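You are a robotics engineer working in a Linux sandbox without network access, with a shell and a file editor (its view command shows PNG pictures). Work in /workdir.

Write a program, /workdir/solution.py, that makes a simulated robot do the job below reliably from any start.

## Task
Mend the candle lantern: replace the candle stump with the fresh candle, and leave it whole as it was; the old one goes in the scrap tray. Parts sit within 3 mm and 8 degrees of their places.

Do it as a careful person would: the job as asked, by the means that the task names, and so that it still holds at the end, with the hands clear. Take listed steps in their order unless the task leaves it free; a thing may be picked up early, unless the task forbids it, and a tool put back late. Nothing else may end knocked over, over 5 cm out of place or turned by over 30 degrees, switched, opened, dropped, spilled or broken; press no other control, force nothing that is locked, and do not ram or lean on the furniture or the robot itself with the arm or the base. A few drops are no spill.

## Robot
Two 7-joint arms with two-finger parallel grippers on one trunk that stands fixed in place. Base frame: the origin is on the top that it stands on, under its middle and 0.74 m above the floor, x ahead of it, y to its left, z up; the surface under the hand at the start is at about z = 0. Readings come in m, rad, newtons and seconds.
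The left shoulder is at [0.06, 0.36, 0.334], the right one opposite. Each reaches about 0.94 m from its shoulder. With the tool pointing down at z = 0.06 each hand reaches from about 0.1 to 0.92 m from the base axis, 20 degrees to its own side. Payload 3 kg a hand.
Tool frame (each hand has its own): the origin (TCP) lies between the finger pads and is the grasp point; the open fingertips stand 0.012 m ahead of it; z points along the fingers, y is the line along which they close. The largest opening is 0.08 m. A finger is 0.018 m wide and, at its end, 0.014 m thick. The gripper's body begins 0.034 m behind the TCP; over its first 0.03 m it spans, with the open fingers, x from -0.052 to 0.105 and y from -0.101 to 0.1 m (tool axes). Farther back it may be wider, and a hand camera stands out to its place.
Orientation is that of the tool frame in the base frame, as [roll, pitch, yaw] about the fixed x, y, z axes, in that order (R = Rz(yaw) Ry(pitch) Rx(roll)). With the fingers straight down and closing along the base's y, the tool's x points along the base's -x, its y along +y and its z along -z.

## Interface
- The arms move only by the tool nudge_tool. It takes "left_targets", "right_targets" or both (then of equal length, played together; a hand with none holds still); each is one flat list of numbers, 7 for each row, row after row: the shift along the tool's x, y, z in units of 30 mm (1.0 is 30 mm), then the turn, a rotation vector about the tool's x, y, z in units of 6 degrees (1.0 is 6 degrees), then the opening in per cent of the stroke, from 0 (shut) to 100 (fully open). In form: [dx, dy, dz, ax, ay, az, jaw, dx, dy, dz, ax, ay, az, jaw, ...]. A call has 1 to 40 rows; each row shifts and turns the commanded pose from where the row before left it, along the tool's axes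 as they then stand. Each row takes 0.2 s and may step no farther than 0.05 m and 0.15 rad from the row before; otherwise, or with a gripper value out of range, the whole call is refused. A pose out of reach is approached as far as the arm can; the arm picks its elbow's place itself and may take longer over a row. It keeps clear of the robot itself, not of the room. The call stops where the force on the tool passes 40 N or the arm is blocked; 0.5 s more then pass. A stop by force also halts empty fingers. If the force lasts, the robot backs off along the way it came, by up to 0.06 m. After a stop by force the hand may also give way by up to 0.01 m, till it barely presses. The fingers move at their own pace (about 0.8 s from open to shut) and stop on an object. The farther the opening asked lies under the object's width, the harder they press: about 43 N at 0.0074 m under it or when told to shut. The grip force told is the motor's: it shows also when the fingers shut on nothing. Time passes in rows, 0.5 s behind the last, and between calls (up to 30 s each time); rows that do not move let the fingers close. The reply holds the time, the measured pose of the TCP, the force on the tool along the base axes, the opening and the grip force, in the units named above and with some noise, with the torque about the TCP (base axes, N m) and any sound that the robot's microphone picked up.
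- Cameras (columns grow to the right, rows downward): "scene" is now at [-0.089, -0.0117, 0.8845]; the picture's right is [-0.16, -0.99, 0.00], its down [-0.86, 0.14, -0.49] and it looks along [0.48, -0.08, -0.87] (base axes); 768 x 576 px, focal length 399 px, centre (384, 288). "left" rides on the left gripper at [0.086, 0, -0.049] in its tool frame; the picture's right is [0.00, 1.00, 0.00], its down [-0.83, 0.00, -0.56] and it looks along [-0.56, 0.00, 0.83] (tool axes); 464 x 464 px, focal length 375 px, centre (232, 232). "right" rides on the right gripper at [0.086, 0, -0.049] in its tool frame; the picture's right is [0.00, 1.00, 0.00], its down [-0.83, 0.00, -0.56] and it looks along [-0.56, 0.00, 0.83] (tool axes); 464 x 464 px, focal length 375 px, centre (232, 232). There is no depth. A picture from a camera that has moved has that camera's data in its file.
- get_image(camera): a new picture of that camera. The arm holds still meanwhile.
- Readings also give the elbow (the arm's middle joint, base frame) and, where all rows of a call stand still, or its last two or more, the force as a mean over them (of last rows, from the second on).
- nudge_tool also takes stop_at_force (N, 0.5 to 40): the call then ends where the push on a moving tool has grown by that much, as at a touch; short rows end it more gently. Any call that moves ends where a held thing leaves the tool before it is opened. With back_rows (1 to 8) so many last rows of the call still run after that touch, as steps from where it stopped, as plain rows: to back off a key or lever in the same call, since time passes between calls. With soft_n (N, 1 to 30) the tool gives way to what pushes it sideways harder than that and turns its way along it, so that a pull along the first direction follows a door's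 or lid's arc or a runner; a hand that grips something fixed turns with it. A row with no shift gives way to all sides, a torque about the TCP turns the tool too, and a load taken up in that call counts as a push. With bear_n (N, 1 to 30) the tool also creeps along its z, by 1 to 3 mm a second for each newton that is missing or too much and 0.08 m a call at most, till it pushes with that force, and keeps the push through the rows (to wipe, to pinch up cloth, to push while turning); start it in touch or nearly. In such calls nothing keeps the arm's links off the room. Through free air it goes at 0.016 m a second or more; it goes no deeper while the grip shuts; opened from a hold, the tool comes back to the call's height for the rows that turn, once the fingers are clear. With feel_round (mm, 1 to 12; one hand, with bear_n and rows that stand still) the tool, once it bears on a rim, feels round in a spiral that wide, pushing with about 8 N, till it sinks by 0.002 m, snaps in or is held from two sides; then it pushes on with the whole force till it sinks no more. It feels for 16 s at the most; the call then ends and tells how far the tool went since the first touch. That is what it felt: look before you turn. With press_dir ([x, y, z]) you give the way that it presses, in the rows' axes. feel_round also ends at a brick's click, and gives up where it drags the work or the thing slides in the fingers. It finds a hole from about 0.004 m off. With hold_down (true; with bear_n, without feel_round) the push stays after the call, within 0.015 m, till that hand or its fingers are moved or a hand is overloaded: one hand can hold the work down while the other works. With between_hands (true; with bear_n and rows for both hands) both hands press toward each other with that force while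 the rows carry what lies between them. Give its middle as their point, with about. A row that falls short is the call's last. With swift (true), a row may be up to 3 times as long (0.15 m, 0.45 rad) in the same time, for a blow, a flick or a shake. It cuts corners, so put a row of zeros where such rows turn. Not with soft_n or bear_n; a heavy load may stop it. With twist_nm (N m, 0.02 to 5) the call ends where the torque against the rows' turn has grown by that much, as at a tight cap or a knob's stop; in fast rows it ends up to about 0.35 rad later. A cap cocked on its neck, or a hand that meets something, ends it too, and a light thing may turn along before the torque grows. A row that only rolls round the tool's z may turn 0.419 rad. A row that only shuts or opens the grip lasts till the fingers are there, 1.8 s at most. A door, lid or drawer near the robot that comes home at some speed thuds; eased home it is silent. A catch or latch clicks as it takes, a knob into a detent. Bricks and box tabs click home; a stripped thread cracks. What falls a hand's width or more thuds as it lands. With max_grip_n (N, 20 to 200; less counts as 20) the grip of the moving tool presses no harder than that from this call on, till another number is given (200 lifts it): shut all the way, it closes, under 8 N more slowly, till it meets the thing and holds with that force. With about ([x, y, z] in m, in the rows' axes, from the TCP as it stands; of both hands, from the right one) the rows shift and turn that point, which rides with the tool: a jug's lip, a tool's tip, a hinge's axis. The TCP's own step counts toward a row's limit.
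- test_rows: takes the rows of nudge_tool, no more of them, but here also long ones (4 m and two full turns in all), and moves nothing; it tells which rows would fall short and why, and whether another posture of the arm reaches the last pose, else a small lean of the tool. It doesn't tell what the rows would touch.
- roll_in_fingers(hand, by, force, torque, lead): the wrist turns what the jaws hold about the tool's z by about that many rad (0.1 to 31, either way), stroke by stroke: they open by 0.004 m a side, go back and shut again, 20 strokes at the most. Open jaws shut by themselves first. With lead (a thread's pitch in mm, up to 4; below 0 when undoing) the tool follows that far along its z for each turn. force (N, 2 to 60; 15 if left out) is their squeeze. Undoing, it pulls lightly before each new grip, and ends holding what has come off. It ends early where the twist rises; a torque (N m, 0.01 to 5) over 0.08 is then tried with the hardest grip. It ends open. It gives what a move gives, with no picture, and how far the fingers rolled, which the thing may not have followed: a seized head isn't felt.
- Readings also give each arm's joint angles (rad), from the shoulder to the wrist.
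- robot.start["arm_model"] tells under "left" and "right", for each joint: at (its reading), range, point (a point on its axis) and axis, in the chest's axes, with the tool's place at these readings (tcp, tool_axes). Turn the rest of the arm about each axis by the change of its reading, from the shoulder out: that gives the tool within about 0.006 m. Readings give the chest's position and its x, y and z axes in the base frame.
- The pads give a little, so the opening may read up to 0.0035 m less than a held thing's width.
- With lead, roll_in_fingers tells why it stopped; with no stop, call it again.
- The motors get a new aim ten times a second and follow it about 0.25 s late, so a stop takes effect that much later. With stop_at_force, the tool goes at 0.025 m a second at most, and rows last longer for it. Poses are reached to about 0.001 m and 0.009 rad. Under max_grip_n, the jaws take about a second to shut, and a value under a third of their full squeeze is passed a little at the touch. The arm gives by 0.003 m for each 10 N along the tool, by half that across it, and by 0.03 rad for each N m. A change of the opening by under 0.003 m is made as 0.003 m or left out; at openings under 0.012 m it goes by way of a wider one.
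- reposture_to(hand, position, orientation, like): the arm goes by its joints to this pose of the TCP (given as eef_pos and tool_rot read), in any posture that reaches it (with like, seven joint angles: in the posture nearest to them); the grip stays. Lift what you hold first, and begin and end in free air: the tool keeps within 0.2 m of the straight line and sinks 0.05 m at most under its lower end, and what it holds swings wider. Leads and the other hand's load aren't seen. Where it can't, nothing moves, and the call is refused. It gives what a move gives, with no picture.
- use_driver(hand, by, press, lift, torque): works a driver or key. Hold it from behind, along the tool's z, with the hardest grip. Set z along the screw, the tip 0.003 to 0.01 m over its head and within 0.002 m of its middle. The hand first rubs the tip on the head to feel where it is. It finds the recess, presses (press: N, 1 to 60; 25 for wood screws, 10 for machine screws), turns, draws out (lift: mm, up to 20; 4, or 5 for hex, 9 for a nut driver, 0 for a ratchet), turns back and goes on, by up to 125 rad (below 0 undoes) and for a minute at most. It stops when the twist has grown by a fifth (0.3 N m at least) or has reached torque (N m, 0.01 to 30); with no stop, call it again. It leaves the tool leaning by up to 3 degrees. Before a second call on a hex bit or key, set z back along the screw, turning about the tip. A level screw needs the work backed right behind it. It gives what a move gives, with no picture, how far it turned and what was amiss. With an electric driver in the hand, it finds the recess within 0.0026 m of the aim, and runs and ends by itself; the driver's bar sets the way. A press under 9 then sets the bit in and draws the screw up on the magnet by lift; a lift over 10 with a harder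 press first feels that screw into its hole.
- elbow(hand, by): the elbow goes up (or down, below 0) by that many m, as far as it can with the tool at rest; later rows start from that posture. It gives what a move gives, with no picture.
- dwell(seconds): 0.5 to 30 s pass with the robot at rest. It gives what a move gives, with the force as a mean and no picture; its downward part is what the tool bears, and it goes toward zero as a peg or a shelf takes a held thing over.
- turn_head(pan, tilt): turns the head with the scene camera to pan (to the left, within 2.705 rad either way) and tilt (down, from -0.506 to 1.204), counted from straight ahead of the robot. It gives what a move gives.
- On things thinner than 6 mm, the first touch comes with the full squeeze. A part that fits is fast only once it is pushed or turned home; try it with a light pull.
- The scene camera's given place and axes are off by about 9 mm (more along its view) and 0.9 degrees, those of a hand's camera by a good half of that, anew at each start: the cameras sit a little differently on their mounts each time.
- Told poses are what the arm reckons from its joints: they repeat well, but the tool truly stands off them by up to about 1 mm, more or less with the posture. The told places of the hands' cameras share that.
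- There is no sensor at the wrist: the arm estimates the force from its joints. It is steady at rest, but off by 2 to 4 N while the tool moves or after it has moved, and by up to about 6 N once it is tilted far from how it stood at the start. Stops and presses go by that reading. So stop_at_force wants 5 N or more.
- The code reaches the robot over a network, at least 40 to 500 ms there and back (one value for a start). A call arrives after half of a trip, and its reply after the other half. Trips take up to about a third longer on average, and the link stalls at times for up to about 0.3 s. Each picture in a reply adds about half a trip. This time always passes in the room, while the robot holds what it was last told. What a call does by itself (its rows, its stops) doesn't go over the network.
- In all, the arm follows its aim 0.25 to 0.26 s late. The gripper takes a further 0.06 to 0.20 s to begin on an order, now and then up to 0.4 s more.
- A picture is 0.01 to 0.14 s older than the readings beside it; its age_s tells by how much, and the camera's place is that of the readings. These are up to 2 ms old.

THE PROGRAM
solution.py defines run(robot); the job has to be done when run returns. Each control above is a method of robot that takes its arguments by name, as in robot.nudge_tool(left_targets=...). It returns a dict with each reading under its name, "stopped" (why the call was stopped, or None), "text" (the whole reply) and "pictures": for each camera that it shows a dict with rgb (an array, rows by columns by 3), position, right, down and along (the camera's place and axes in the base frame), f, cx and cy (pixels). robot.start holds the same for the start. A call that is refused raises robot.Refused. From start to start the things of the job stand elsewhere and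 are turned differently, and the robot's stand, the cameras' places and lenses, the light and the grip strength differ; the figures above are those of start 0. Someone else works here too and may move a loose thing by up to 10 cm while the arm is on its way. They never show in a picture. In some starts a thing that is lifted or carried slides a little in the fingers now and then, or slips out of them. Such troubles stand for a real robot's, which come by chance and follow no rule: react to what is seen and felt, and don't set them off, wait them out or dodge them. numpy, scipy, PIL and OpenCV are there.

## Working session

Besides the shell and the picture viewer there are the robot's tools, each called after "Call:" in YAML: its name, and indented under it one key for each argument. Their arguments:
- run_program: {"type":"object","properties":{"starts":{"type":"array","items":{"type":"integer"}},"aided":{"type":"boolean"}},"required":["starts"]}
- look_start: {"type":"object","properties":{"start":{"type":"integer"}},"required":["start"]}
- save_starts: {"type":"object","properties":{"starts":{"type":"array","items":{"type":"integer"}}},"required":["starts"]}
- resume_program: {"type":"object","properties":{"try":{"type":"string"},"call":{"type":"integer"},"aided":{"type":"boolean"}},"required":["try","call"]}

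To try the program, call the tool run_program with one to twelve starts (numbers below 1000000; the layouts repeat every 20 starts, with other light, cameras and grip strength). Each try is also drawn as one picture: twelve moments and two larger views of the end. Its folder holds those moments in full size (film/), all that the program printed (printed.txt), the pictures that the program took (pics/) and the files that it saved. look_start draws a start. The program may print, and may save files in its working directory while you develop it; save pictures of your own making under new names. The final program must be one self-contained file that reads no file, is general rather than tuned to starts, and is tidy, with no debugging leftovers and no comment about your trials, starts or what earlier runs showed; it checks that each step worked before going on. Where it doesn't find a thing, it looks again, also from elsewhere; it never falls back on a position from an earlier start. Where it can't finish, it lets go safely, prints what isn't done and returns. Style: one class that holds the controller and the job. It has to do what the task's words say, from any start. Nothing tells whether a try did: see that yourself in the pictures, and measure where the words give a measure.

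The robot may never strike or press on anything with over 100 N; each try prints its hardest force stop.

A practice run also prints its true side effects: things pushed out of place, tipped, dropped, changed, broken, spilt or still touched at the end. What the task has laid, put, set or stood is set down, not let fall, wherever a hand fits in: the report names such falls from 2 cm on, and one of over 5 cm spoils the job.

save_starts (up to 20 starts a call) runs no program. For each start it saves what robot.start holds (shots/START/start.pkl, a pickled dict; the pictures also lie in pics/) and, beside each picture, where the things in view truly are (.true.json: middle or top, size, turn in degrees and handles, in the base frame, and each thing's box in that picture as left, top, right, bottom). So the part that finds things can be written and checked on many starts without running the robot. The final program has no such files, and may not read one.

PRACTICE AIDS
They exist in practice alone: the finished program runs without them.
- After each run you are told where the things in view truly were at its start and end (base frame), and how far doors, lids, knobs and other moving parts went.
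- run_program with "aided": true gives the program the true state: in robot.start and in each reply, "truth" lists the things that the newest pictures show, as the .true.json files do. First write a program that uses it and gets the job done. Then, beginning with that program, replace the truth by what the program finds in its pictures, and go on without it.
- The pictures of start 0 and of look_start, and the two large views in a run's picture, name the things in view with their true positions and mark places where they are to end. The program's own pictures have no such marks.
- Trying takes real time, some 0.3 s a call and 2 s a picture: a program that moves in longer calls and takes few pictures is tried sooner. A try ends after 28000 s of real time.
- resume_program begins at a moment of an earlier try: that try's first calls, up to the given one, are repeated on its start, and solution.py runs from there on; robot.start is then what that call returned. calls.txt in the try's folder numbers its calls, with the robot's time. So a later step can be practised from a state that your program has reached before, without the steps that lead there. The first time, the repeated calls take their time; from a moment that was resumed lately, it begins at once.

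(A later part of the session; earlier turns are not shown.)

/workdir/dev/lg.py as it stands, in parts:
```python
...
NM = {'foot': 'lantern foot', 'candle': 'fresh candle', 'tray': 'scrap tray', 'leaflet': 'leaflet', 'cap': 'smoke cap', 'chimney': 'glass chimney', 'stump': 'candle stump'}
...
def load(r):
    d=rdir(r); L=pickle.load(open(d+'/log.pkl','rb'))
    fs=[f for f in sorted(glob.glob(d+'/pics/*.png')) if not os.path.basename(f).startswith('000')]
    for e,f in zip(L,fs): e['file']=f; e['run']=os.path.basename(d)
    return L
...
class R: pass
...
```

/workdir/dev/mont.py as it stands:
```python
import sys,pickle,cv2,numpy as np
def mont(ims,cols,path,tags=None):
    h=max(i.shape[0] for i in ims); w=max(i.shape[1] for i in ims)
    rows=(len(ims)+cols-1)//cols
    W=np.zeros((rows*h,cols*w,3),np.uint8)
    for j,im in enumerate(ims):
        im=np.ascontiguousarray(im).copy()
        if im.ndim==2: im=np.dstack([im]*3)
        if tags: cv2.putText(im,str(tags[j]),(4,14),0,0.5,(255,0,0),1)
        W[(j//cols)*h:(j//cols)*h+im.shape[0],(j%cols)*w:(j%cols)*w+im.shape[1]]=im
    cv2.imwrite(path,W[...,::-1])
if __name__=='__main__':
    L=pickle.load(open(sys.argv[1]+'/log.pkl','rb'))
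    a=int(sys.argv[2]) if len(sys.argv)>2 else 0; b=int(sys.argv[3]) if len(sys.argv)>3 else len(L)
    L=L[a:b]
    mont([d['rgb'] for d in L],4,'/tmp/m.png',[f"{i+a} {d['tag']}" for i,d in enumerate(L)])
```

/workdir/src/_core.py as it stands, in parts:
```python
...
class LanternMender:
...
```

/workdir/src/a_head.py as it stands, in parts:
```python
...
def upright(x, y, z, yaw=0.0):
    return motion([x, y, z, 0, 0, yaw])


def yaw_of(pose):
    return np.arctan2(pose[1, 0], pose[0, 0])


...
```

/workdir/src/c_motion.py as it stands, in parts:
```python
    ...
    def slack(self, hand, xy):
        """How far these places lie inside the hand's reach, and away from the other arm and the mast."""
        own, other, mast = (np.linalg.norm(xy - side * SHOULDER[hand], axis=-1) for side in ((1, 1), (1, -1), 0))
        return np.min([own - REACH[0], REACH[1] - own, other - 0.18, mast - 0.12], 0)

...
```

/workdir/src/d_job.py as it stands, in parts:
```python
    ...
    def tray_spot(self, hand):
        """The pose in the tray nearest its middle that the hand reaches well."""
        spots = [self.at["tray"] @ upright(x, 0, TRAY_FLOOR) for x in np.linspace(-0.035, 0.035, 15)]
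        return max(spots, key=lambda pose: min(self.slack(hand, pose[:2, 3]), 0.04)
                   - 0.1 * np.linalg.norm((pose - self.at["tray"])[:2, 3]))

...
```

```bash
cd /workdir && cat src/c_motion.py
```

```text
    # ---------------------------------------------------------------- the arms

    def call(self, control, **arguments):
        try:
            reply = getattr(self.robot, control)(**arguments)
        except self.robot.Refused as refusal:
            raise RuntimeError(f"{control} was refused: {refusal}") from refusal
        if "left_eef_pos" in reply:
            self.reading = reply
        if self.held:
            self.at[self.held] = self.pose() @ self.grasp
        return reply

    def pose(self, hand=None):
        hand = hand or self.hand
        turn = Rotation.from_euler("xyz", self.reading[hand + "_tool_rot"]).as_rotvec()
        return motion([*self.reading[hand + "_eef_pos"], *turn]) @ DOWN

    def gap(self):
        return self.reading[self.hand + "_finger_gap"]

    def set_jaw(self, opening):
        self.jaw = 100 * min(opening / 0.08, 1.0)
        self.call("nudge_tool", **{self.hand + "_targets": [0.0] * 6 + [self.jaw]})

    def follow(self, goals, step=0.03, **guard):
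        """Go through the poses in straight lines. Tells whether the move was stopped."""
        at, rows = self.aim[self.hand], []
        for goal in goals:
            start, whole = at, between(at, goal)
            count = int(max(np.linalg.norm(whole[:3]) / step, np.linalg.norm(whole[3:]) / 0.12)) + 1
            for ahead in start @ motion(np.outer(np.arange(1, count + 1) / count, whole)):
                row = between(at @ DOWN, ahead @ DOWN)
                rows.append([*row[:3] / 0.03, *row[3:] / np.radians(6), self.jaw])
                at = ahead
        for first in range(0, len(rows), 40):
            targets = {self.hand + "_targets": np.ravel(rows[first:first + 40]).tolist()}
            stopped = self.call("nudge_tool", **targets, **guard)["stopped"]
            if stopped:
                break
        miss = between(at, self.pose())
        lost_track = stopped or np.linalg.norm(miss[:3]) > 0.004
        self.aim[self.hand] = self.pose() if lost_track else at @ motion(miss / 2)
        if self.held and self.gap() < GRIP_WIDTH[self.held] - 0.008:
            self.lose()
        return bool(stopped)

    def move(self, *goals, within=0.004, **options):
        """Go through the poses and settle on the last one, or raise."""
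        for _ in range(4):
            if self.follow(goals, **options):
                raise RuntimeError(f"the {self.hand} hand was stopped on its way")
            goals = goals[-1:]
            miss = np.linalg.norm(between(goals[0], self.pose()) * [1, 1, 1, 0.1, 0.1, 0.1])
            if miss < within:
                return
        if miss > max(within, 0.005):
            raise RuntimeError(f"the {self.hand} hand fell {miss:.3f} m short")

    def lift_to(self, z, **options):
        goal = self.aim[self.hand].copy()
        goal[2, 3] = z
        self.move(goal, **options)

    @staticmethod
    def polar(hand, x, y, yaw):
        """Distance and bearing from the shoulder, and the last joint's angle for that yaw."""
        dx, dy = x - SHOULDER[hand][0], y - SHOULDER[hand][1]
        bearing = np.arctan2(dy, dx)
        return np.hypot(dx, dy), bearing, wrap(SIDE[hand] * (yaw - bearing) - np.mean(TWIST)) + np.mean(TWIST)

    def slack(self, hand, xy):
        """How far these places lie inside the hand's reach, and away from the other arm and the mast."""
        own, other, mast = (np.linalg.norm(xy - side * SHOULDER[hand], axis=-1) for side in ((1, 1), (1, -1), 0))
        return np.min([own - REACH[0], REACH[1] - own, other - 0.18, mast - 0.12], 0)

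    def reachers(self, xy):
        slack = {hand: self.slack(hand, xy) for hand in SIDE}
        return [hand for hand in SIDE if slack[hand] >= min(0, max(slack.values()))]

    def obstacles(self):
        robot = [("mast", upright(0, 0, 0, np.pi / 2))] + [("arm base", upright(*xy, 0)) for xy in SHOULDER.values()]
        return [(name, apply(pose, self.clouds[name])) for name, pose in [*self.at.items(), *robot]]

    def overhang(self, hand, stances, leave_out=()):
        """For rows of x, y, yaw: how far each obstacle point lies beside each part of the hand and its load,
        and at which height of the TCP it is level with that part's underside."""
        clouds = [cloud for name, cloud in self.obstacles() if name not in (self.held, *leave_out)]
        points = np.vstack([np.empty((0, 3)), *clouds])
        x, y, yaw = np.asarray(stances).T[..., None]
        dx, dy = points[:, 0] - x, points[:, 1] - y
        ahead, aside = dx * np.cos(yaw) + dy * np.sin(yaw), np.abs(dy * np.cos(yaw) - dx * np.sin(yaw))
        parts = [(np.hypot(np.maximum(back - ahead, ahead - front).clip(0), (aside - half).clip(0)), underside)
                 for back, front, half, underside in HAND_BOXES]
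        bearing = self.polar(hand, x, y, yaw)[1]
        parts.append((np.hypot(dx + 0.09 * np.cos(bearing), dy + 0.09 * np.sin(bearing)) - 0.10, 0.14))
        if self.held:
            load = apply(self.grasp, self.clouds[self.held])
            parts.append((np.hypot(dx, dy) - np.hypot(*load[:, :2].T).max(), self.grasp[2, 3]))
        return (np.hstack([beside.clip(0) for beside, _ in parts]),
                np.hstack([points[:, 2] - underside for _, underside in parts]))

    def headroom(self, stances):
        """The lowest height of the TCP at which the hand and its load pass over everything."""
        beside, level = self.overhang(self.hand, stances, ("mast", "arm base"))
        return max(level[(beside < 0.02).any(0)].max(initial=0) + 0.015, 0.03 - self.grasp[2, 3] * bool(self.held))

    def ease(self, hand, xy, z, yaws, leave_out=()):
        """Rate yaws of the hand at a place, by the room that it has there and by the wrist's twist."""
        beside, level = self.overhang(hand, [(*xy, yaw) for yaw in yaws], leave_out)
        room = np.hypot(beside, (z - level).clip(0)).min(1)
        twist = self.polar(hand, *xy, np.asarray(yaws))[2]
        return np.where((twist > TWIST[0]) & (twist < TWIST[1]),
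                        np.minimum(room, 0.03 + 0.2 * room.clip(0, 0.08)) - 0.002 * np.abs(twist - np.mean(TWIST)), -1)

    def travel(self, goal):
        """Go to above a pose, round the shoulder, as low as is safe but no lower than that pose."""
        self.make_way(OTHER[self.hand], goal[:2, 3])
        here = self.aim[self.hand]
        ends = [self.polar(self.hand, *pose[:2, 3], yaw_of(pose)) for pose in (here, goal)]
        chord = (goal - here)[:2, 3]
        share = np.linspace(0, 1, int(max(np.hypot(*chord) / 0.025, abs(ends[1][2] - ends[0][2]) / 0.11)) + 2)
        distance, bearing, twist = (np.array(ends[0]) + np.outer(share, np.subtract(ends[1], ends[0]))).T
        arc = SHOULDER[self.hand] + distance[:, None] * np.c_[np.cos(bearing), np.sin(bearing)]
        routes = []
        for bulge in (0, 0.15, -0.15, 0.3, -0.3, 0.5, -0.5):
            route = np.c_[arc + bulge * np.outer(np.sin(np.pi * share), chord[::-1] * [1, -1]),
                          bearing + SIDE[self.hand] * twist]
            if not bulge or self.slack(self.hand, route[:, :2]).min() >= min(0, self.slack(self.hand, arc).min()):
                height = max(self.headroom(route), goal[2, 3])
                routes.append((height + 0.05 * abs(bulge), height, route))
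        _, height, route = min(routes, key=lambda option: option[0])
        lean = upright(0, 0, 0, -yaw_of(goal))[:3, :3] @ goal[:3, :3]
        poses = np.array([upright(x, y, height, yaw) for x, y, yaw in route])
        poses[:, :3, :3] = poses[:, :3, :3] @ lean
        poses[:, 2, 3] = np.maximum(height, np.interp(share, (0, 1), (here[2, 3], height)))
        self.move(*poses)

    def reposture(self, hand, facing, bend):
        """Keep an empty hand where it is, but turn its shoulder to face that way. A refusal does no harm."""
        pose = self.pose(hand)
        _, bearing, twist = self.polar(hand, *pose[:2, 3], yaw_of(pose))
        like = [-SIDE[hand] * facing, 0, SIDE[hand] * (facing - bearing), bend, 0, 3.2 - bend, twist]
        try:
            self.call("reposture_to", hand=hand, position=pose[:3, 3].tolist(), like=np.array(like).tolist(),
                      orientation=Rotation.from_matrix((pose @ DOWN)[:3, :3]).as_euler("xyz").tolist())
        except RuntimeError:
            return
        self.aim[hand] = self.pose(hand)

    def unwind(self):
        """Bring a drifted elbow back into the arm's plane, if the hand is empty and high up."""
        joints, pose = self.reading[self.hand + "_joint angles"], self.pose()
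        if abs(joints[2]) > 0.7 and not self.held and pose[2, 3] > CRUISE - 0.01:
            self.reposture(self.hand, self.polar(self.hand, *pose[:2, 3], 0)[1], joints[3])

    def make_way(self, idle, xy):
        """Turn the idle arm's shoulder so that its narrow side faces a place nearby."""
        distance, bearing, _ = self.polar(idle, *xy, 0)
        joints = self.reading[idle + "_joint angles"]
        if distance < 0.32 and abs(wrap(bearing + SIDE[idle] * joints[0], np.pi)) > 0.35:
            self.reposture(idle, bearing, joints[3])

    def stow(self, hand):
        """Raise an empty hand up and out to its side."""
        rest = upright(0.23, SIDE[hand] * 0.73, 0.74, SIDE[hand] * 1.1)
        if np.linalg.norm((self.pose(hand) - rest)[:3, 3]) > 0.05:
            working, self.hand = self.hand, hand
            self.travel(upright(0, 0, -0.25) @ rest)
            self.move(rest, within=0.02)
            self.hand = working

    def use(self, hand):
        """Make this the working hand, with the other one stowed."""
        self.stow(OTHER[hand])
        self.hand = hand
        self.unwind()
```

```bash
cd /workdir && cat src/d_job.py src/e_run.py src/dev.py
```

```text
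    # ---------------------------------------------------------------- finding things

    def overview(self, pan=0.0):
        """A picture of the table from the head, with both arms out of the way."""
        for hand in SIDE:
            self.stow(hand)
            self.make_way(hand, SHOULDER[hand] + (0.2, -0.15 * SIDE[hand]))
        self.call("turn_head", pan=pan, tilt=1.1)
        return self.look("scene")

    def survey(self):
        """Find everything roughly, and the bare parts of the table."""
        areas = {"leaflet": (upright(0.58, 0, 0, -np.pi / 2), 0.3), "foot": (upright(0.35, 0, 0), 0.5),
                 "tray": (upright(0.35, 0, 0, np.pi / 2), 0.55), "candle": (upright(0.35, 0, 0), 0.55)}
        for pan in (0.0, -0.4, 0.4):
            view = self.overview(pan)
            for name in [name for name in areas if name not in self.at]:
                pose, share = self.scan(view, name, *areas[name])
                if share > 0.35:
                    self.at[name] = pose
                    self.at.update({part: pose @ upright(0, 0, SEAT_HEIGHT[part]) for part in self.stack(name)[1:]})
            self.bare = self.bare if self.bare is not None else self.bare_places(view)
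            if all(name in self.at for name in areas):
                return
        missing = [name for name in ("foot", "tray", "candle") if name not in self.at]
        if missing:
            raise RuntimeError("can't find the " + " or the ".join(missing))

    def bare_places(self, view):
        """Places that have nothing but the table's colour for 6 cm around."""
        points = grid(np.arange(0.04, 0.72, 0.01), np.arange(-0.6, 0.605, 0.01), [0]).reshape(68, -1, 3)
        colour = self.sample(view["tones"], self.project(view, points))[..., :2]
        table = np.nanmedian(colour[8:40, 20:-20].reshape(-1, 2), 0)
        bare = (np.abs(colour - table) < 0.07).all(2).astype(np.uint8)
        bare = cv2.erode(bare, cv2.getStructuringElement(cv2.MORPH_ELLIPSE, (13, 13)), borderValue=0)
        return points[::2, ::2, :2][bare[::2, ::2] > 0]

    def viewpoint(self, name, z, back=0.0, aside=0.0):
        """The easiest pose of the hand from which it sees a thing."""
        xy = self.at[name][:2, 3]
        poses = [upright(*xy, z, yaw) @ upright(-back, aside, 0) for yaw in np.radians(np.arange(0, 360, 15))]
        return max(poses, key=lambda pose: self.ease(self.hand, pose[:2, 3], z, [yaw_of(pose)])[0]
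                   + min(0, self.slack(self.hand, pose[:2, 3]))
                   - 0.002 * abs(wrap(yaw_of(pose) - yaw_of(self.pose()))))

    def anchor(self, name):
        """The thing by which a part is measured: the foot gives the place of the glass and stump in it."""
        return "foot" if self.on.get(name) == "foot" and name in ("chimney", "stump") else name

    def look_round(self, name):
        """Look for a thing from above, and from other sides if it isn't seen. Tells whether it was."""
        z = max(CRUISE, self.at[name][2, 3] + 0.15)
        for back, aside in ((0.04, 0), (0.14, 0), (0.04, 0.13), (0.04, -0.13)):
            self.travel(self.viewpoint(name, z, back, aside))
            self.unwind()
            view = self.look()
            if self.on.get(name) == "foot" and not self.spot(view, "foot"):
                continue
            if self.anchor(name) != name or self.spot(view, name):
                return True
        return False

    def find(self, name):
        """Find a thing with a hand that reaches it, or else with the head."""
        hands = self.reachers(self.at[name][:2, 3])
        self.use(self.hand if self.hand in hands else hands[0])
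        if self.hand not in self.calibrated:
            self.calibrate(name)
        if not self.look_round(name):
            self.spot(self.overview(), self.anchor(name), 0.4)
            raise RuntimeError(f"the {name} isn't where it was")

    def calibrate(self, name):
        """Work out how the working hand's camera sits on its mount, from several views of a thing."""
        names = [name]
        if self.on[name] == "foot":
            names = ["foot", "cap"] if self.on["cap"] == "foot" else ["foot"]
        loose = np.diag([0.01, 0.01, 0.01, 0, 0, 0.2])[[0, 1, 2, 5] if names[0] in SQUARE else [0, 1, 2]]
        before = {part: pose.copy() for part, pose in self.at.items()}
        sightings = []

        def sight():
            view = self.look()
            for part in names:
                pose, _ = self.scan(view, part, self.at[part], 0.03 if sightings else 0.13)
                tones = self.unhidden(view, part)
                if not sightings:
                    self.believe(part, pose)
                pose, share = self.fit(view, tones, part, pose, loose)
                if share < 0.3:
                    self.spot(self.overview(), names[0], 0.4)
                    raise RuntimeError(f"the {part} isn't where it was")
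                sightings.append((part, view, tones, pose))

        self.travel(self.viewpoint(names[0], CRUISE + 0.04, back=0.07))
        self.unwind()
        sight()
        xy = self.at[names[0]][:2, 3]
        z = max(self.top(part) for part in self.stack(name)) + 0.065
        yaws = self.polar(self.hand, *xy, 0)[1] + SIDE[self.hand] * np.linspace(TWIST[0] + 0.2, TWIST[1] - 0.2, 15)
        ease = self.ease(self.hand, xy, z, yaws)
        yaws = yaws[ease >= min(0.02, np.median(ease))]
        for yaw in yaws[[0, -1, len(yaws) // 2]]:
            self.travel(upright(*xy, z, yaw))
            self.lift_to(z)
            sight()
        self.adjust_mount(names, sightings)
        if len(self.calibrated) == 1:
            offset = upright(*(self.at[names[0]] - before[names[0]])[:3, 3].clip(-0.035, 0.035))
            for other in set(self.at) - set(self.stack(name)):
                self.at[other] = offset @ self.at[other]
            self.bare = self.bare + offset[:2, 3]

    def adjust_mount(self, names, sightings):
        """Find the camera's offset, and the things' poses, that agree with all sightings."""
        spread = np.repeat([0.006, 0.009], 3)
        freedom = self.standing(names[0])

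        def unpack(x):
            steps = x[6:].reshape(len(names), -1) @ freedom
            return motion(x[:6] * spread), {name: self.at[name] @ motion(step) for name, step in zip(names, steps)}

        def misfits(x):
            mount, poses = unpack(x)
            return np.concatenate([self.misfit(match, poses[name], mount) for name, match in matches] + [3 * x[:6]])

        matches = [(name, self.edges(view, tones, name, pose, 3)[0]) for name, view, tones, pose in sightings]
        x = least_squares(misfits, np.zeros(6 + len(names) * len(freedom))).x
        x = least_squares(misfits, x, loss="soft_l1", f_scale=0.5).x
        mount, poses = unpack(x)
        self.worst = max(np.median(np.abs(self.misfit(match, poses[name], mount))) for name, match in matches)
        if self.worst > 1.5:
            raise RuntimeError(f"the views of the {names[0]} don't agree")
        self.mount[self.hand] = mount
        self.calibrated.add(self.hand)
        for name in names:
            self.believe(name, poses[name])

    def top(self, name):
        return apply(self.at[name], self.clouds[name])[:, 2].max()

    # ---------------------------------------------------------------- choosing places

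    def tray_spot(self, hand):
        """The pose in the tray nearest its middle that the hand reaches well."""
        spots = [self.at["tray"] @ upright(x, 0, TRAY_FLOOR) for x in np.linspace(-0.035, 0.035, 15)]
        return max(spots, key=lambda pose: min(self.slack(hand, pose[:2, 3]), 0.04)
                   - 0.1 * np.linalg.norm((pose - self.at["tray"])[:2, 3]))

    def free_spot(self, name, hands):
        """A bare place that these hands reach, near the thing but clear of the work still to come."""
        places = self.bare
        foot = self.at["foot"][:2, 3]
        score = -0.3 * np.linalg.norm(places - self.at[name][:2, 3], axis=1)
        for hand in hands:
            score += 10 * np.minimum(self.slack(hand, places) - 0.04, 0)
        for other, cloud in self.obstacles():
            if other != name and self.on.get(other) != "foot":
                apart = np.linalg.norm(places[:, None] - cloud[:, :2], axis=2).min(1)
                wanted = 0.19 if "chimney" in (name, other) and other in ("foot", "candle", "chimney") else 0.12
                wanted += 0.04 * (other == "arm base")
                score += 10 * np.minimum(apart - wanted + 0.04, 0) + 2 * np.minimum(apart - wanted, 0)
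        if name not in SQUARE:
            for end in (self.at["candle"], self.tray_spot("left")):
                way = np.linspace(foot, end[:2, 3], 12)
                apart = np.linalg.norm(places[:, None] - way, axis=2).min(1)
                score += np.minimum(apart - (0.2 if name == "chimney" else 0.1), 0)
        return upright(*places[score.argmax()], 0, yaw_of(self.at[name]))

    def seat(self, name):
        """Where a part belongs in the lantern."""
        seat = self.at["foot"] @ upright(0, 0, SEAT_HEIGHT[name], 0 if name in SQUARE else -(self.spin or 0))
        if name == "cap":
            seat[:2, 3] = apply(self.at["chimney"], np.array([0, 0, 0.175]))[:2]
        return seat

    def destination(self, name, goal, hand):
        """What this hand can bring a part to, and its pose there: the goal, or a place to hand it over."""
        if goal == "table":
            return goal, self.free_spot(name, [hand])
        pose = self.tray_spot(hand) if goal == "tray" else self.seat(name)
        if hand in self.reachers(pose[:2, 3]):
            return goal, pose
        return "table", self.free_spot(name, SIDE)

    def spins(self, name, onto, pose, hand, turn):
        """Rate the spins that a part may be given at a pose, for a hand that is turned by `turn` against it."""
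        count = 4 if name in SQUARE and onto == "foot" else 24
        spins = np.arange(count) * 2 * np.pi / count
        leave_out = [name] + (self.stack("foot") if onto == "foot" else [])
        ease = self.ease(hand, pose[:2, 3], pose[2, 3] + GRIP_HEIGHT[name], yaw_of(pose) + spins + turn, leave_out)
        if name not in SQUARE:
            ease[0] += 0.01
        return spins[ease.argmax()], ease.max()

    def plan(self, name, goal):
        """The hand, and its turn against the part, that suit both taking the part and setting it down."""
        pose, options = self.at[name], []
        turns = np.radians(np.arange(0, 360, 90 if name in SQUARE else 15))
        for hand in self.reachers(pose[:2, 3]):
            onto, target = self.destination(name, goal, hand)
            taking = self.ease(hand, pose[:2, 3], pose[2, 3] + GRIP_HEIGHT[name], yaw_of(pose) + turns,
                               self.stack(name))
            for turn, ease in zip(turns, taking):
                setting = self.spins(name, onto, target, hand, turn)[1]
                merit = min(ease, setting) + 0.3 * (ease + setting) + 0.1 * (onto == goal) + 0.04 * (hand == self.hand)
                options.append((ease > 0, merit, hand, turn))
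        has_room, _, hand, turn = max(options)
        if not has_room:
            raise RuntimeError(f"there is no room for a hand at the {name}")
        return hand, turn

    # ---------------------------------------------------------------- handling

    def recheck(self, view, name):
        """Measure a thing again, and raise if it has gone or moved far."""
        before = self.at[name]
        if not self.spot(view, name):
            raise RuntimeError(f"lost sight of the {name}")
        shift = np.linalg.norm((self.at[name] - before)[:2, 3])
        if shift > 0.012:
            raise RuntimeError(f"the {name} has moved by {shift:.3f} m")

    def pick(self, name, turn):
        def grip(above=0.0):
            return self.at[name] @ upright(0, 0, GRIP_HEIGHT[name] + above, turn)

        hover = self.top(name) + 0.05 - grip()[2, 3]
        self.travel(grip(hover))
        self.move(grip(hover))
        self.recheck(self.look(), self.anchor(name))
        self.move(grip(hover - 0.025), within=0.001)
        self.move(grip(), within=0.0015, stop_at_force=10)
        self.recheck(self.look(), self.anchor(name))
        self.move(grip(), within=0.0008)
        self.set_jaw(0)
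        if abs(self.gap() - GRIP_WIDTH[name]) > 0.006:
            raise RuntimeError(f"the fingers closed to {self.gap():.4f} m, not on the {name}")
        self.grasp = np.linalg.inv(self.pose()) @ self.at[name]
        self.grasp[1, 3] = 0
        if name in SQUARE:
            self.grasp = self.grasp @ upright(0, 0, 0, -wrap(yaw_of(self.grasp), np.pi / 2))
        self.held, self.on[name] = name, "hand"
        self.lift_to(self.pose()[2, 3] + 0.02, step=0.008)

    def lose(self):
        """The held thing has left the fingers."""
        name, self.held = self.held, None
        pose = self.at[name]
        self.on[name] = "table"
        self.at[name] = upright(*pose[:2, 3], 0, yaw_of(pose))
        if np.linalg.norm((pose - self.at["foot"])[:2, 3]) < 0.02:
            self.on[name] = "foot"
            self.at[name][:3, 3] = self.seat(name)[:3, 3]
        raise RuntimeError(f"the {name} slipped out of the fingers")

    def touch_down(self, goal):
        """Lower the held thing till it bears. Gives how far above the goal that was, or None without a touch."""
        for _ in range(2):
            if not self.follow([upright(0, 0, -0.007) @ goal], step=0.0015, stop_at_force=6):
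                return None
            above = self.pose()[2, 3] - goal[2, 3]
            if above < 0.0022:
                break
        return above

    def place(self, goal):
        name = self.held
        onto, target = self.destination(name, goal, self.hand)
        spin, ease = self.spins(name, onto, target, self.hand, -yaw_of(self.grasp))
        if ease <= 0:
            onto, target = self.destination(name, "table", self.hand)
            spin, _ = self.spins(name, onto, target, self.hand, -yaw_of(self.grasp))

        def hand_pose(above=0.0, aside=(0, 0)):
            pose = target if onto == "table" else self.destination(name, onto, self.hand)[1]
            return upright(*aside, above) @ pose @ upright(0, 0, 0, spin) @ np.linalg.inv(self.grasp)

        def recheck():
            view = self.look()
            self.spot_held(view)
            if onto != "table":
                self.recheck(view, onto)

        self.travel(hand_pose(0.06 if onto == "tray" or name == "candle" else 0.03))
        recheck()
        for aside in ((0, 0), (0, 0), (0.002, 0), (-0.002, 0), (0, 0.002), (0, -0.002)):
            self.move(upright(0, 0, self.pose()[2, 3] - hand_pose()[2, 3]) @ hand_pose(), within=0.002)
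            self.move(hand_pose(0.016), step=0.012, within=0.001)
            recheck()
            self.move(hand_pose(0.014, aside), within=0.0006)
            above = self.touch_down(hand_pose(0, aside))
            if above is not None and above < (0.0022 if onto == "foot" else 0.008):
                self.release(onto, hand_pose()[2, 3] - self.grasp[2, 3] * -1)
                return
            self.lift_to(hand_pose(0.02)[2, 3])
        raise RuntimeError(f"the {name} doesn't settle on the {onto}")

    def release(self, onto, z):
        name, self.held = self.held, None
        self.on[name] = onto
        z = SEAT_HEIGHT[name] if onto == "foot" else TRAY_FLOOR if onto == "tray" else 0
        self.at[name] = upright(*self.at[name][:2, 3], z, yaw_of(self.at[name]))
        self.set_jaw(GRIP_WIDTH[name] + 0.016)
        self.lift_to(self.top(name) + 0.02, step=0.015)
        self.jaw = 100.0
        self.lift_to(self.top(name) + 0.07)

    def is_set(self, name, goal):
        """Look whether a part that was just let go stands where it should."""
        if self.on[name] != goal:
            return False
        view = self.look()
        if goal == "foot":
            self.recheck(view, "foot")
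        self.recheck(view, name)
        if goal == "foot":
            miss = between(self.seat(name), self.at[name])
            return np.hypot(*miss[:2]) < 0.003 and (name not in SQUARE or abs(wrap(miss[5], np.pi / 2)) < 0.1)
        return True

    def back_off(self):
        """Go straight up to where the hand, and what it holds, is clear."""
        if not self.held:
            self.set_jaw(0.08)
        pose = self.pose()
        z = min(self.headroom([(*pose[:2, 3], yaw_of(pose))]) + 0.02, CRUISE)
        if z > pose[2, 3]:
            self.follow([upright(0, 0, z - pose[2, 3]) @ pose], step=0.015)

    def transfer(self, name, goal):
        """Bring a part to the table, the tray or the foot."""
        for attempt in range(8):
            try:
                if attempt:
                    self.back_off()
                if not self.held:
                    self.find(name)
                    hand, turn = self.plan(name, goal)
                    if hand != self.hand:
                        self.use(hand)
                        self.find(name)
                        _, turn = self.plan(name, goal)
                    self.pick(name, turn)
                elif goal != "table" and not self.look_round(goal):
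                    self.place("table")
                    self.spot(self.overview(), goal, 0.4)
                    continue
                self.place(goal)
                if self.is_set(name, goal):
                    return
            except RuntimeError as trouble:
                print(f"{name} to {goal}: {trouble}")
        raise RuntimeError(f"couldn't bring the {name} to the {goal}")

    # ---------------------------------------------------------------- the job

    def mend(self):
        steps = [("cap", "table"), ("chimney", "table"), ("stump", "tray"),
                 ("candle", "foot"), ("chimney", "foot"), ("cap", "foot")]
        try:
            self.survey()
            self.hand = max(SIDE, key=lambda hand: sum(
                weight * np.clip(self.slack(hand, pose[:2, 3]), 0, 0.04) for weight, pose in
                ((3, self.at["foot"]), (1, self.at["candle"]), (1, self.tray_spot(hand)))))
            while steps:
                self.transfer(*steps[0])
                steps.pop(0)
            print("The lantern is whole again with the fresh candle; the stump is in the scrap tray.")
        except RuntimeError as trouble:
            print(f"Stopped: {trouble}. Not done: " + ", ".join(f"{name} to {goal}" for name, goal in steps))
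        self.withdraw()

    def withdraw(self):
        """Set down whatever is still held, and take the hand clear."""
        try:
            self.back_off()
            if self.held:
                self.place("table")
            self.lift_to(max(self.pose()[2, 3], CRUISE + 0.08))
        except RuntimeError as trouble:
            print(f"While withdrawing: {trouble}")


def run(robot):
    LanternMender(robot).mend()
import pickle, time, traceback
np.set_printoptions(precision=1, suppress=True, linewidth=200)
NM = {'foot': 'lantern foot', 'candle': 'fresh candle', 'tray': 'scrap tray', 'leaflet': 'leaflet', 'cap': 'smoke cap', 'chimney': 'glass chimney', 'stump': 'candle stump'}
HH = {'foot': .0125, 'candle': .032, 'leaflet': .133, 'cap': .026, 'chimney': .0875, 'stump': .029, 'tray': .004}
class Dev(LanternMender):
    def __init__(s, robot):
        s.log = []; s.truth = {}; s.n = 0; s.t0 = time.time()
        super().__init__(robot)
    def call(s, control, **a):
        r = super().call(control, **a); s.n += 1
        if r.get('stopped'): print(f'   [{s.n}] t={s.reading["time"]} STOP', r['stopped'][:200], 'z', s.pose()[2, 3].round(4), 'gap', s.gap())
        for k in r:
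            if control != 'get_image' and ('leant' in k or 'reach' in k or 'heard' in k or 'sound' in k or 'micro' in k): print(f'   [{s.n}] NOTE', k, r[k])
        if control == 'get_image':
            s.truth = {k: t for t in r.get('truth') or [] for k, n in NM.items() if t['name'] == n}
            cam = a['camera']; p = {k: v for k, v in r['pictures'][cam].items() if k != 'rgb'}
            import sys
            f = sys._getframe(); st = []
            while f: st.append(f.f_code.co_name); f = f.f_back
            s.log.append(dict(n=s.n, cam=cam, pic=p, truth=s.truth, at=dict(s.at), on=dict(s.on), held=s.held, grasp=s.grasp.copy(), mount=dict(s.mount), hand=s.hand,
                              reading={k: v for k, v in s.reading.items() if k not in ('pictures', 'truth', 'arm_model')}, where=[w for w in st[2:7] if w not in ('transfer', 'mend', 'run')][:2]))
        return r
    def err(s, name):
        t = s.truth.get(name)
        if not t: return ''
        c = apply(s.at[name], np.array([0, 0, HH[name]]))
        tilt = np.degrees(np.arccos(min(1, s.at[name][2, 2])))
        return f"err {(c - t.get('centre', t.get('top'))) * 1000} yaw {np.degrees(wrap(yaw_of(s.at[name]) - np.radians(t['yaw']), np.pi / 2)):.1f} tilt {tilt:.1f}/{t.get('tilt')}"
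    def fit(s, *a):
        r = super().fit(*a); s.shares = getattr(s, 'shares', []) + [round(float(r[1]), 2)]; return r
    def spot(s, view, name, *a):
        s.shares = []; ok = super().spot(view, name, *a)
        print(f'   [{s.n}] {s.log[-1]["where"]} spot {name} {ok} {s.shares}', s.err(name), f'z={s.pose()[2,3]:.3f}'); return ok
    def spot_held(s, view):
        s.shares = []; g = s.grasp; r = super().spot_held(view)
        print(f'   [{s.n}] held {s.held} {s.shares} d={(s.grasp - g)[:3, 3] * 1000}', s.err(s.held), 'gap', s.gap()); return r
    def adjust_mount(s, names, sg):
        try: super().adjust_mount(names, sg)
        finally: print('   mount', s.hand, between(np.eye(4), s.mount[s.hand]) * 1000, 'worst', getattr(s, 'worst', None), [s.err(n) for n in names])
    def survey(s):
        super().survey(); print('   survey', {n: (s.at[n][:2, 3] * 1000, s.err(n)) for n in ('foot', 'candle', 'tray', 'leaflet') if n in s.at}, len(s.bare))
    def transfer(s, name, goal):
        print(f'== {name} -> {goal} call {s.n} t={s.reading["time"]} real {time.time() - s.t0:.0f}'); super().transfer(name, goal)
    def pick(s, name, turn):
        super().pick(name, turn); print(f'   [{s.n}] picked', name, s.hand, 'gap', s.gap(), s.grasp[:3, 3] * 1000, 'q', np.array(s.reading[s.hand + '_joint angles']))
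    def touch_down(s, goal):
        r = super().touch_down(goal); print(f'   [{s.n}] touch', None if r is None else round(r * 1000, 1), 'at', goal[:3, 3] * 1000, 'xy off', (s.pose() - goal)[:2, 3] * 1000); return r
def run(robot):
    d = Dev(robot)
    try: d.mend()
    except Exception: print(traceback.format_exc())
    finally:
        print('END calls', d.n, 'pics', len(d.log), 't', d.reading['time'], 'real', round(time.time() - d.t0))
        pickle.dump(d.log, open('log.pkl', 'wb'))
```

```bash
cd /workdir && cat dev/plan.py dev/lg.py dev/sub.py; cat shots/0/pics/000_scene.true.json | head -150
```

```text
# offline: parking places and yaws for the 20 layouts, drawn from above
from lg import *
import json
ims=[]
for s in range(20):
    st=pickle.load(open(f'/workdir/shots/{s}/start.pkl','rb'))
    r=R(); r.start=st; m=LanternMender(r); v=m.develop('scene',st['pictures']['scene'])
    T={}
    for c in ('scene','left','right'):
        for t in json.load(open(f'/workdir/shots/{s}/pics/000_{c}.true.json'))['things']: T[t['name']]=t
    T.setdefault('leaflet',dict(centre=[0.62,-0.02,0] if s==12 else [0.56,0.01,0],yaw=-95)); T.setdefault('scrap tray',dict(top=[0.26,-0.41,0],yaw=-90))
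    for k in ('foot','candle','tray','leaflet'):
        t=T[NM[k]]; m.at[k]=upright(*t.get('centre',t.get('top'))[:2],0,np.radians(t['yaw']))
    for k in ('cap','chimney','stump'): m.at[k]=m.at['foot']@upright(0,0,SEAT_HEIGHT[k])
    m.bare=m.bare_places(v); m.spin=0
    m.hand=m.first_hand() if hasattr(m,'first_hand') else max(SIDE, key=lambda hand: sum(weight * np.clip(m.slack(hand, pose[:2, 3]), 0, 0.04) for weight, pose in ((3, m.at["foot"]), (1, m.at["candle"]), (1, m.tray_spot(hand)))))
    im=np.full((330,460,3),255,np.uint8); P=lambda p:(int(230-p[1]*400),int(310-p[0]*400))
    for p in m.bare: cv2.circle(im,P(p),1,(210,210,210),-1)
    for n,c in m.obstacles():
        for p in c: cv2.circle(im,P(p),1,(0,0,0),-1)
    out=[]
    for name,goal in [("cap", "table"), ("chimney", "table"), ("stump", "tray"),("candle", "foot"), ("chimney", "foot"), ("cap", "foot")]:
        for k in range(3):
            h,turn=m.plan(name,goal); m.hand=h
            p0=m.at[name]; e0=m.ease(h,p0[:2,3],p0[2,3]+GRIP_HEIGHT[name],[yaw_of(p0)+turn],m.stack(name))[0]
            onto,t=m.destination(name,goal,h); sp,e=m.spins(name,onto,t,h,turn)
            m.held=name; m.on[name]='hand'; m.grasp=np.linalg.inv(upright(0,0,GRIP_HEIGHT[name],turn)); m.aim[h]=p0@np.linalg.inv(m.grasp)
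            got=[]; m.move=lambda *g,**k:got.extend(g); m.travel(t@upright(0,0,0.03,sp)@np.linalg.inv(m.grasp))
            m.held=None; m.at[name]=t@upright(0,0,0,sp); m.on[name]=onto
            col={'cap':(200,150,0),'chimney':(0,0,255),'stump':(255,0,0),'candle':(0,160,0)}[name]
            cv2.polylines(im,[np.array([P(g[:2,3]) for g in got])],False,col); cv2.circle(im,P(t[:2,3]),21 if name=='chimney' else 12,col,2)
            out.append(f"{name[:3]}>{onto[:3]} {h[0]} {e0*1e3:.0f}/{e*1e3:.0f} h{(got[-1][2,3]-GRIP_HEIGHT[name])*1e3:.0f}")
            if onto==goal: break
    print(s,' | '.join(out)); ims.append(im)
mont(ims,4,'/tmp/m.png',list(range(20)))
import sys,glob,pickle,cv2,numpy as np,os
sys.path.insert(0,'/workdir/dev')
from mont import mont
exec(open('/workdir/src/_core.py').read())
np.set_printoptions(precision=2, suppress=True, linewidth=200)
NM = {'foot': 'lantern foot', 'candle': 'fresh candle', 'tray': 'scrap tray', 'leaflet': 'leaflet', 'cap': 'smoke cap', 'chimney': 'glass chimney', 'stump': 'candle stump'}
HH = {'foot': .0125, 'candle': .032, 'leaflet': .133, 'cap': .026, 'chimney': .0875, 'stump': .029, 'tray': .004}
def rdir(r): return r if os.path.isdir(str(r)) else glob.glob(f'/workdir/runs/{int(r):03d}_*')[0]
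def load(r):
    d=rdir(r); L=pickle.load(open(d+'/log.pkl','rb'))
    fs=[f for f in sorted(glob.glob(d+'/pics/*.png')) if not os.path.basename(f).startswith('000')]
    for e,f in zip(L,fs): e['file']=f; e['run']=os.path.basename(d)
    return L
def rgb(e): return cv2.imread(e['file'])[...,::-1].copy()
class R: pass
_m=None
def restore(e):
    global _m
    if _m is None:
        r=R(); r.start=e['reading']; _m=LanternMender(r)
    m=_m; m.reading=e['reading']; m.at=dict(e['at']); m.on=dict(e['on']); m.held=e['held']; m.grasp=e['grasp'].copy(); m.mount=dict(e['mount']); m.hand=e['hand']
    p=dict(e['pic']); p['rgb']=rgb(e)
    return m,m.develop(e['cam'],p)
def draw(im,m,v,name,pose,col=(255,0,0)):
    pts,n,c=m.outline(v,name,pose,4)
    for u in m.project(v,apply(pose,pts)):
        if (u>=0).all() and u[0]<im.shape[1]-1 and u[1]<im.shape[0]-1: im[int(u[1]+.5),int(u[0]+.5)]=col
if __name__=='__main__':
    L=load(sys.argv[1]); a=int(sys.argv[2]) if len(sys.argv)>2 else 0; b=int(sys.argv[3]) if len(sys.argv)>3 else 9999
    L=[e for e in L if a<=e['n']<=b and (e['cam']!='scene' or a==b)]
    k=0.75 if len(L)>8 else 1
    mont([cv2.resize(rgb(e),None,fx=k,fy=k,interpolation=cv2.INTER_AREA) for e in L],min(len(L),5 if k<1 else 4),'/tmp/m.png',[f"{e['n']} {e['where'][0]}" for e in L])
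def sub(f,a,b,n=1):
    f='/workdir/src/'+f; s=open(f).read(); assert s.count(a)==n,(f,a,s.count(a)); open(f,'w').write(s.replace(a,b))
{"time_s": 0.0, "things": [{"name": "lantern foot", "centre": [0.251, 0.001, 0.013], "size": [0.124, 0.124, 0.025], "yaw": -43.0, "tilt": 0, "foot_top_z": [0.0, 0.025], "box": [326, 322, 380, 373]}, {"name": "fresh candle", "centre": [0.362, 0.239, 0.032], "size": [0.058, 0.058, 0.064], "yaw": 156.0, "tilt": 0, "foot_top_z": [0.0, 0.064], "box": [226, 296, 264, 332]}, {"name": "glass chimney", "centre": [0.251, 0.001, 0.104], "size": [0.104, 0.104, 0.175], "yaw": -43.0, "tilt": 0, "foot_top_z": [0.016, 0.191], "box": [327, 312, 375, 364]}, {"name": "smoke cap", "centre": [0.251, 0.001, 0.209], "size": [0.058, 0.058, 0.052], "yaw": -43.0, "tilt": 0, "foot_top_z": [0.183, 0.235], "box": [331, 294, 363, 325]}, {"name": "candle stump", "centre": [0.251, 0.001, 0.045], "size": [0.058, 0.058, 0.058], "yaw": -43.0, "tilt": 0, "foot_top_z": [0.016, 0.074], "box": [335, 326, 370, 361]}, {"name": "scrap tray", "top": [0.31, -0.36, 0.004], "size": [0.194, 0.124], "yaw": -90.0}, {"name": "leaflet", "centre": [0.604, 0.012, 0.133], "size": [0.42, 0.193, 0.265], "yaw": -72.0, "tilt": 0, "foot_top_z": [0.0, 0.265], "box": [218, 109, 416, 284]}]}
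```

View /workdir/start0/pics/000_scene.png

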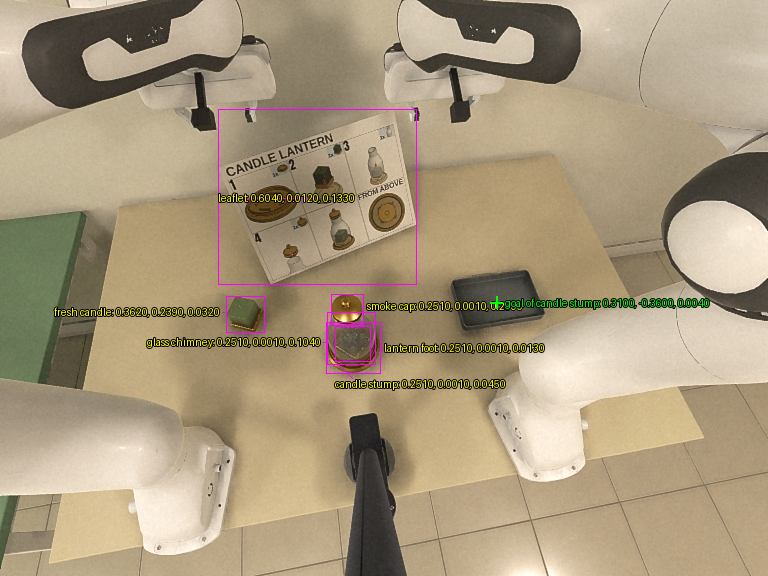

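```bash
cd /workdir/dev && sed -i 's/m.bare=m.bare_places(v); m.spin=0/m.bare=m.bare_places(v); m.spin=0; m.make_way=lambda *a:None/' plan.py && time python3 plan.py; ls ../runs; ls ../runs/005*; cat ../runs/005*/printed.txt | head -60
```

```text
0 cap>tab r 46/51 h206 | chi>tab r 46/54 h89 | stu>tra l 43/20 h41 | can>foo l 36/44 h46 | chi>foo r 46/54 h95 | cap>foo r 41/56 h213
1 cap>tab l 45/53 h206 | chi>tab l 46/52 h89 | stu>tra l 40/17 h41 | can>foo r 14/44 h46 | chi>foo r 27/55 h95 | cap>foo l 44/55 h213
2 cap>tab l 45/48 h206 | chi>tab l 46/49 h89 | stu>tra l 41/36 h41 | can>foo r 38/42 h46 | chi>foo l 40/54 h95 | cap>foo l 38/55 h213
3 cap>tab r 40/51 h206 | chi>tab r 39/53 h89 | stu>tab r 38/36 h40 | stu>tra l 19/36 h41 | can>foo r 43/38 h46 | chi>foo r 46/48 h95 | cap>foo r 41/49 h213
4 cap>tab l 46/39 h206 | chi>tab l 46/54 h89 | stu>tra l 41/17 h41 | can>foo l 41/44 h46 | chi>foo l 45/55 h95 | cap>foo l 37/55 h213
5 cap>tab l 45/47 h206 | chi>tab l 46/54 h89 | stu>tra l 46/36 h41 | can>foo r 40/45 h46 | chi>foo l 45/55 h95 | cap>foo l 46/54 h213
6 cap>tab l 46/29 h206 | chi>tab l 46/49 h89 | stu>tra l 44/36 h41 | can>foo r 42/45 h46 | chi>foo l 41/54 h95 | cap>foo l 19/56 h213
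7 cap>tab l 45/20 h206 | chi>tab l 46/53 h89 | stu>tra l 44/36 h41 | can>foo l 15/45 h46 | chi>foo l 44/55 h95 | cap>foo l 10/55 h213
8 cap>tab r 46/51 h206 | chi>tab r 46/54 h89 | stu>tra r 40/16 h41 | can>foo r 45/45 h46 | chi>foo r 46/54 h95 | cap>foo r 41/55 h213
9 cap>tab l 46/43 h206 | chi>tab l 46/53 h89 | stu>tra l 35/36 h41 | can>foo l 39/43 h46 | chi>foo l 43/56 h95 | cap>foo l 33/56 h213
10 cap>tab l 20/49 h206 | chi>tab l 20/54 h89 | stu>tra l 20/-0 h41 | can>foo l 29/20 h46 | chi>foo l 44/30 h95 | cap>foo l 41/30 h213
11 cap>tab l 45/48 h206 | chi>tab l 46/55 h89 | stu>tra l 38/36 h41 | can>foo r 40/41 h46 | chi>foo l 46/55 h95 | cap>foo l 40/53 h213
12 cap>tab l 45/48 h206 | chi>tab l 46/53 h89 | stu>tra l 45/36 h41 | can>foo l 31/46 h46 | chi>foo l 46/54 h95 | cap>foo l 38/55 h213
13 cap>tab l 46/20 h206 | chi>tab l 46/49 h89 | stu>tra l 40/20 h41 | can>foo r 41/41 h46 | chi>foo l 41/54 h95 | cap>foo l 10/56 h213
14 cap>tab l 28/32 h206 | chi>tab l 28/47 h89 | stu>tra l 26/36 h41 | can>foo l 29/26 h46 | chi>foo l 37/38 h95 | cap>foo l 23/36 h213
002_start0
003_start0
004_start0
005_start0
006_start15
007_start15
008_start15
calls.txt
film
film.png
log.pkl
pics
printed.txt
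solution.py
   survey {'foot': (array([262.7,   4.1]), 'err [11.7  3.1 -0.5] yaw 43.0 tilt 0.0/0'), 'candle': (array([366.7, 246.9]), 'err [ 4.7  7.9 -0. ] yaw 0.5 tilt 0.0/0'), 'tray': (array([ 314.1, -358. ]), 'err [ 4.1  2.  -0. ] yaw 0.8 tilt 0.0/None'), 'leaflet': (array([608. ,  15.9]), 'err [ 4.   3.9 -0. ] yaw -1.2 tilt 0.0/0')} 637
== cap -> table call 6 t=6.6 real 10
   mount left [ 4.2 -6.3 -9.8 -6.9  3.9  7. ] worst 0.5295853227064524 ['err [ 0.5  0.3 -0.5] yaw 43.0 tilt 0.0/0', 'err [-0.2  0.4  0. ] yaw 43.0 tilt 0.0/0']
   [21] ['look_round', 'find'] spot foot True [0.68] err [ 0.3  0.2 -0.5] yaw 43.0 tilt 0.0/0 z=0.333
   [21] ['look_round', 'find'] spot cap True [0.84] err [-0.4 -0.2  0. ] yaw 43.0 tilt 0.0/0 z=0.333
   [24] ['pick', 'pick'] spot cap True [0.9] err [-0.2  0.2  0. ] yaw 43.0 tilt 0.0/0 z=0.286
   [27] ['pick', 'pick'] spot cap True [0.68] err [-1. -1.  0.] yaw 43.0 tilt 0.0/0 z=0.231
   [30] picked cap left gap 0.0148 [  0.1   0.  -48.3] q [ 0.9 -0.3  0.2  2.6  0.1  0.8 -1.1]
   [35] held cap [0.45, 0.88, 0.88, 0.86, 0.88] d=[-12.3  -0.    1.9] err [0.5 1.9 1.3] yaw 39.0 tilt 10.7/13 gap 0.0148
cap to table: the left hand fell 0.011 m short
cap to table: the left hand fell 0.011 m short
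cap to table: the left hand fell 0.011 m short
cap to table: the left hand fell 0.011 m short
cap to table: the left hand fell 0.011 m short
cap to table: the left hand fell 0.011 m short
cap to table: the left hand fell 0.011 m short
cap to table: the left hand fell 0.011 m short
Stopped: couldn't bring the cap to the table. Not done: cap to table, chimney to table, stump to tray, candle to foot, chimney to foot, cap to foot
While withdrawing: the left hand fell 0.011 m short
END calls 71 pics 9 t 110.0 real 44Traceback (most recent call last):
  File "/workdir/dev/plan.py", line 24, in <module>
    h,turn=m.plan(name,goal); m.hand=h
           ~~~~~~^^^^^^^^^^^
  File "<string>", line 715, in plan
RuntimeError: there is no room for a hand at the candle

real	0m7.243s
user	0m7.151s
sys	0m0.182s
```

```bash
cd /workdir/dev && cat > /tmp/p1.py <<'E'
import sys; sys.path.insert(0,'/workdir/dev')
from lg import *
import json
for s in range(20):
    st=pickle.load(open(f'/workdir/shots/{s}/start.pkl','rb'))
    r=R(); r.start=st; m=LanternMender(r)
    T={}
    for c in ('scene','left','right'):
        for t in json.load(open(f'/workdir/shots/{s}/pics/000_{c}.true.json'))['things']: T[t['name']]=t
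    T.setdefault('leaflet',dict(centre=[0.62,-0.02,0] if s==12 else [0.56,0.01,0],yaw=-95)); T.setdefault('scrap tray',dict(top=[0.26,-0.41,0],yaw=-90))
    for k in ('foot','candle','tray','leaflet'):
        t=T[NM[k]]; m.at[k]=upright(*t.get('centre',t.get('top'))[:2],0,np.radians(t['yaw']))
    print(s, *[f"{k} ({m.at[k][0,3]:.2f},{m.at[k][1,3]:.2f}) y{np.degrees(yaw_of(m.at[k])):.0f} L{m.slack('left',m.at[k][:2,3])*1e3:.0f} R{m.slack('right',m.at[k][:2,3])*1e3:.0f} |" for k in ('foot','candle','tray')], f"spot L{m.slack('left',m.tray_spot('left')[:2,3])*1e3:.0f} R{m.slack('right',m.tray_spot('right')[:2,3])*1e3:.0f}", m.at['leaflet'][:2,3], round(np.degrees(yaw_of(m.at['leaflet']))))
E
python3 /tmp/p1.py
```

```text
0 foot (0.25,0.00) y-43 L107 R108 | candle (0.36,0.24) y156 L25 R109 | tray (0.31,-0.36) y-90 L18 R-50 | spot L41 R-50 [0.6  0.01] -72
1 foot (0.35,-0.02) y-151 L177 R146 | candle (0.19,0.22) y-85 L-107 R13 | tray (0.26,-0.31) y-90 L26 R-94 | spot L37 R-83 [ 0.58 -0.13] -84
2 foot (0.39,0.11) y-97 L119 R206 | candle (0.22,0.23) y24 L-93 R27 | tray (0.31,-0.21) y-90 L112 R-8 | spot L112 R11 [0.61 0.14] -89
3 foot (0.21,0.10) y-108 L-1 R114 | candle (0.34,0.31) y-11 L-15 R58 | tray (0.26,-0.26) y-90 L44 R-76 | spot L44 R-59 [0.57 0.1 ] -93
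4 foot (0.37,-0.11) y-42 L216 R98 | candle (0.34,0.09) y134 L87 R207 | tray (0.31,-0.41) y-90 L-30 R-45 | spot L4 R-36 [0.62 0.  ] -100
5 foot (0.29,0.04) y-98 L95 R158 | candle (0.27,0.26) y-138 L-70 R50 | tray (0.26,-0.26) y-90 L44 R-76 | spot L44 R-59 [ 0.57 -0.05] -93
6 foot (0.28,0.00) y-50 L118 R123 | candle (0.25,0.22) y171 L-63 R57 | tray (0.26,-0.26) y-90 L44 R-76 | spot L44 R-59 [0.54 0.08] -100
7 foot (0.32,-0.01) y-102 L155 R136 | candle (0.34,0.26) y-117 L4 R102 | tray (0.31,-0.31) y-90 L65 R-45 | spot L65 R-36 [0.56 0.03] -89
8 foot (0.36,0.27) y-97 L15 R80 | candle (0.25,0.11) y177 L14 R134 | tray (0.31,-0.21) y-90 L112 R-8 | spot L112 R11 [0.6  0.16] -96
9 foot (0.35,0.02) y-13 L152 R179 | candle (0.37,0.18) y137 L53 R154 | tray (0.31,-0.31) y-90 L65 R-45 | spot L65 R-36 [ 0.58 -0.06] -81
10 foot (0.18,-0.11) y-114 L85 R-21 | candle (0.32,0.17) y-78 L16 R136 | tray (0.26,-0.41) y-90 L-16 R-94 | spot L18 R-83 [ 0.52 -0.14] -109
11 foot (0.43,0.06) y-19 L179 R225 | candle (0.30,0.19) y138 L-9 R111 | tray (0.31,-0.31) y-90 L65 R-45 | spot L65 R-36 [ 0.62 -0.06] -91
12 foot (0.35,-0.07) y-98 L217 R115 | candle (0.38,0.35) y177 L20 R2 | tray (0.31,-0.31) y-90 L65 R-45 | spot L65 R-36 [ 0.62 -0.02] -95
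13 foot (0.31,-0.04) y-93 L171 R105 | candle (0.19,0.18) y-143 L-84 R36 | tray (0.31,-0.36) y-90 L18 R-50 | spot L41 R-50 [0.53 0.08] -92
14 foot (0.16,-0.00) y-84 L44 R44 | candle (0.36,0.27) y-97 L18 R85 | tray (0.31,-0.31) y-90 L65 R-45 | spot L65 R-36 [0.56 0.01] -95
15 foot (0.31,-0.17) y-25 L136 R16 | candle (0.11,0.17) y75 L-104 R16 | tray (0.26,-0.41) y-90 L-16 R-94 | spot L18 R-83 [ 0.56 -0.23] -83
16 foot (0.25,0.13) y-114 L-1 R119 | candle (0.33,0.28) y78 L-16 R85 | tray (0.31,-0.26) y-90 L89 R-31 | spot L89 R-16 [0.61 0.16] -81
17 foot (0.33,0.06) y-32 L99 R200 | candle (0.45,0.39) y-110 L91 R-64 | tray (0.31,-0.26) y-90 L89 R-31 | spot L89 R-16 [ 0.57 -0.07] -103
18 foot (0.22,0.27) y-109 L-114 R6 | candle (0.27,0.01) y144 L107 R130 | tray (0.31,-0.21) y-90 L112 R-8 | spot L112 R11 [0.6  0.07] -71
19 foot (0.31,0.11) y-42 L54 R174 | candle (0.34,0.26) y-58 L-6 R102 | tray (0.26,-0.26) y-90 L44 R-76 | spot L44 R-59 [0.58 0.06] -95
```

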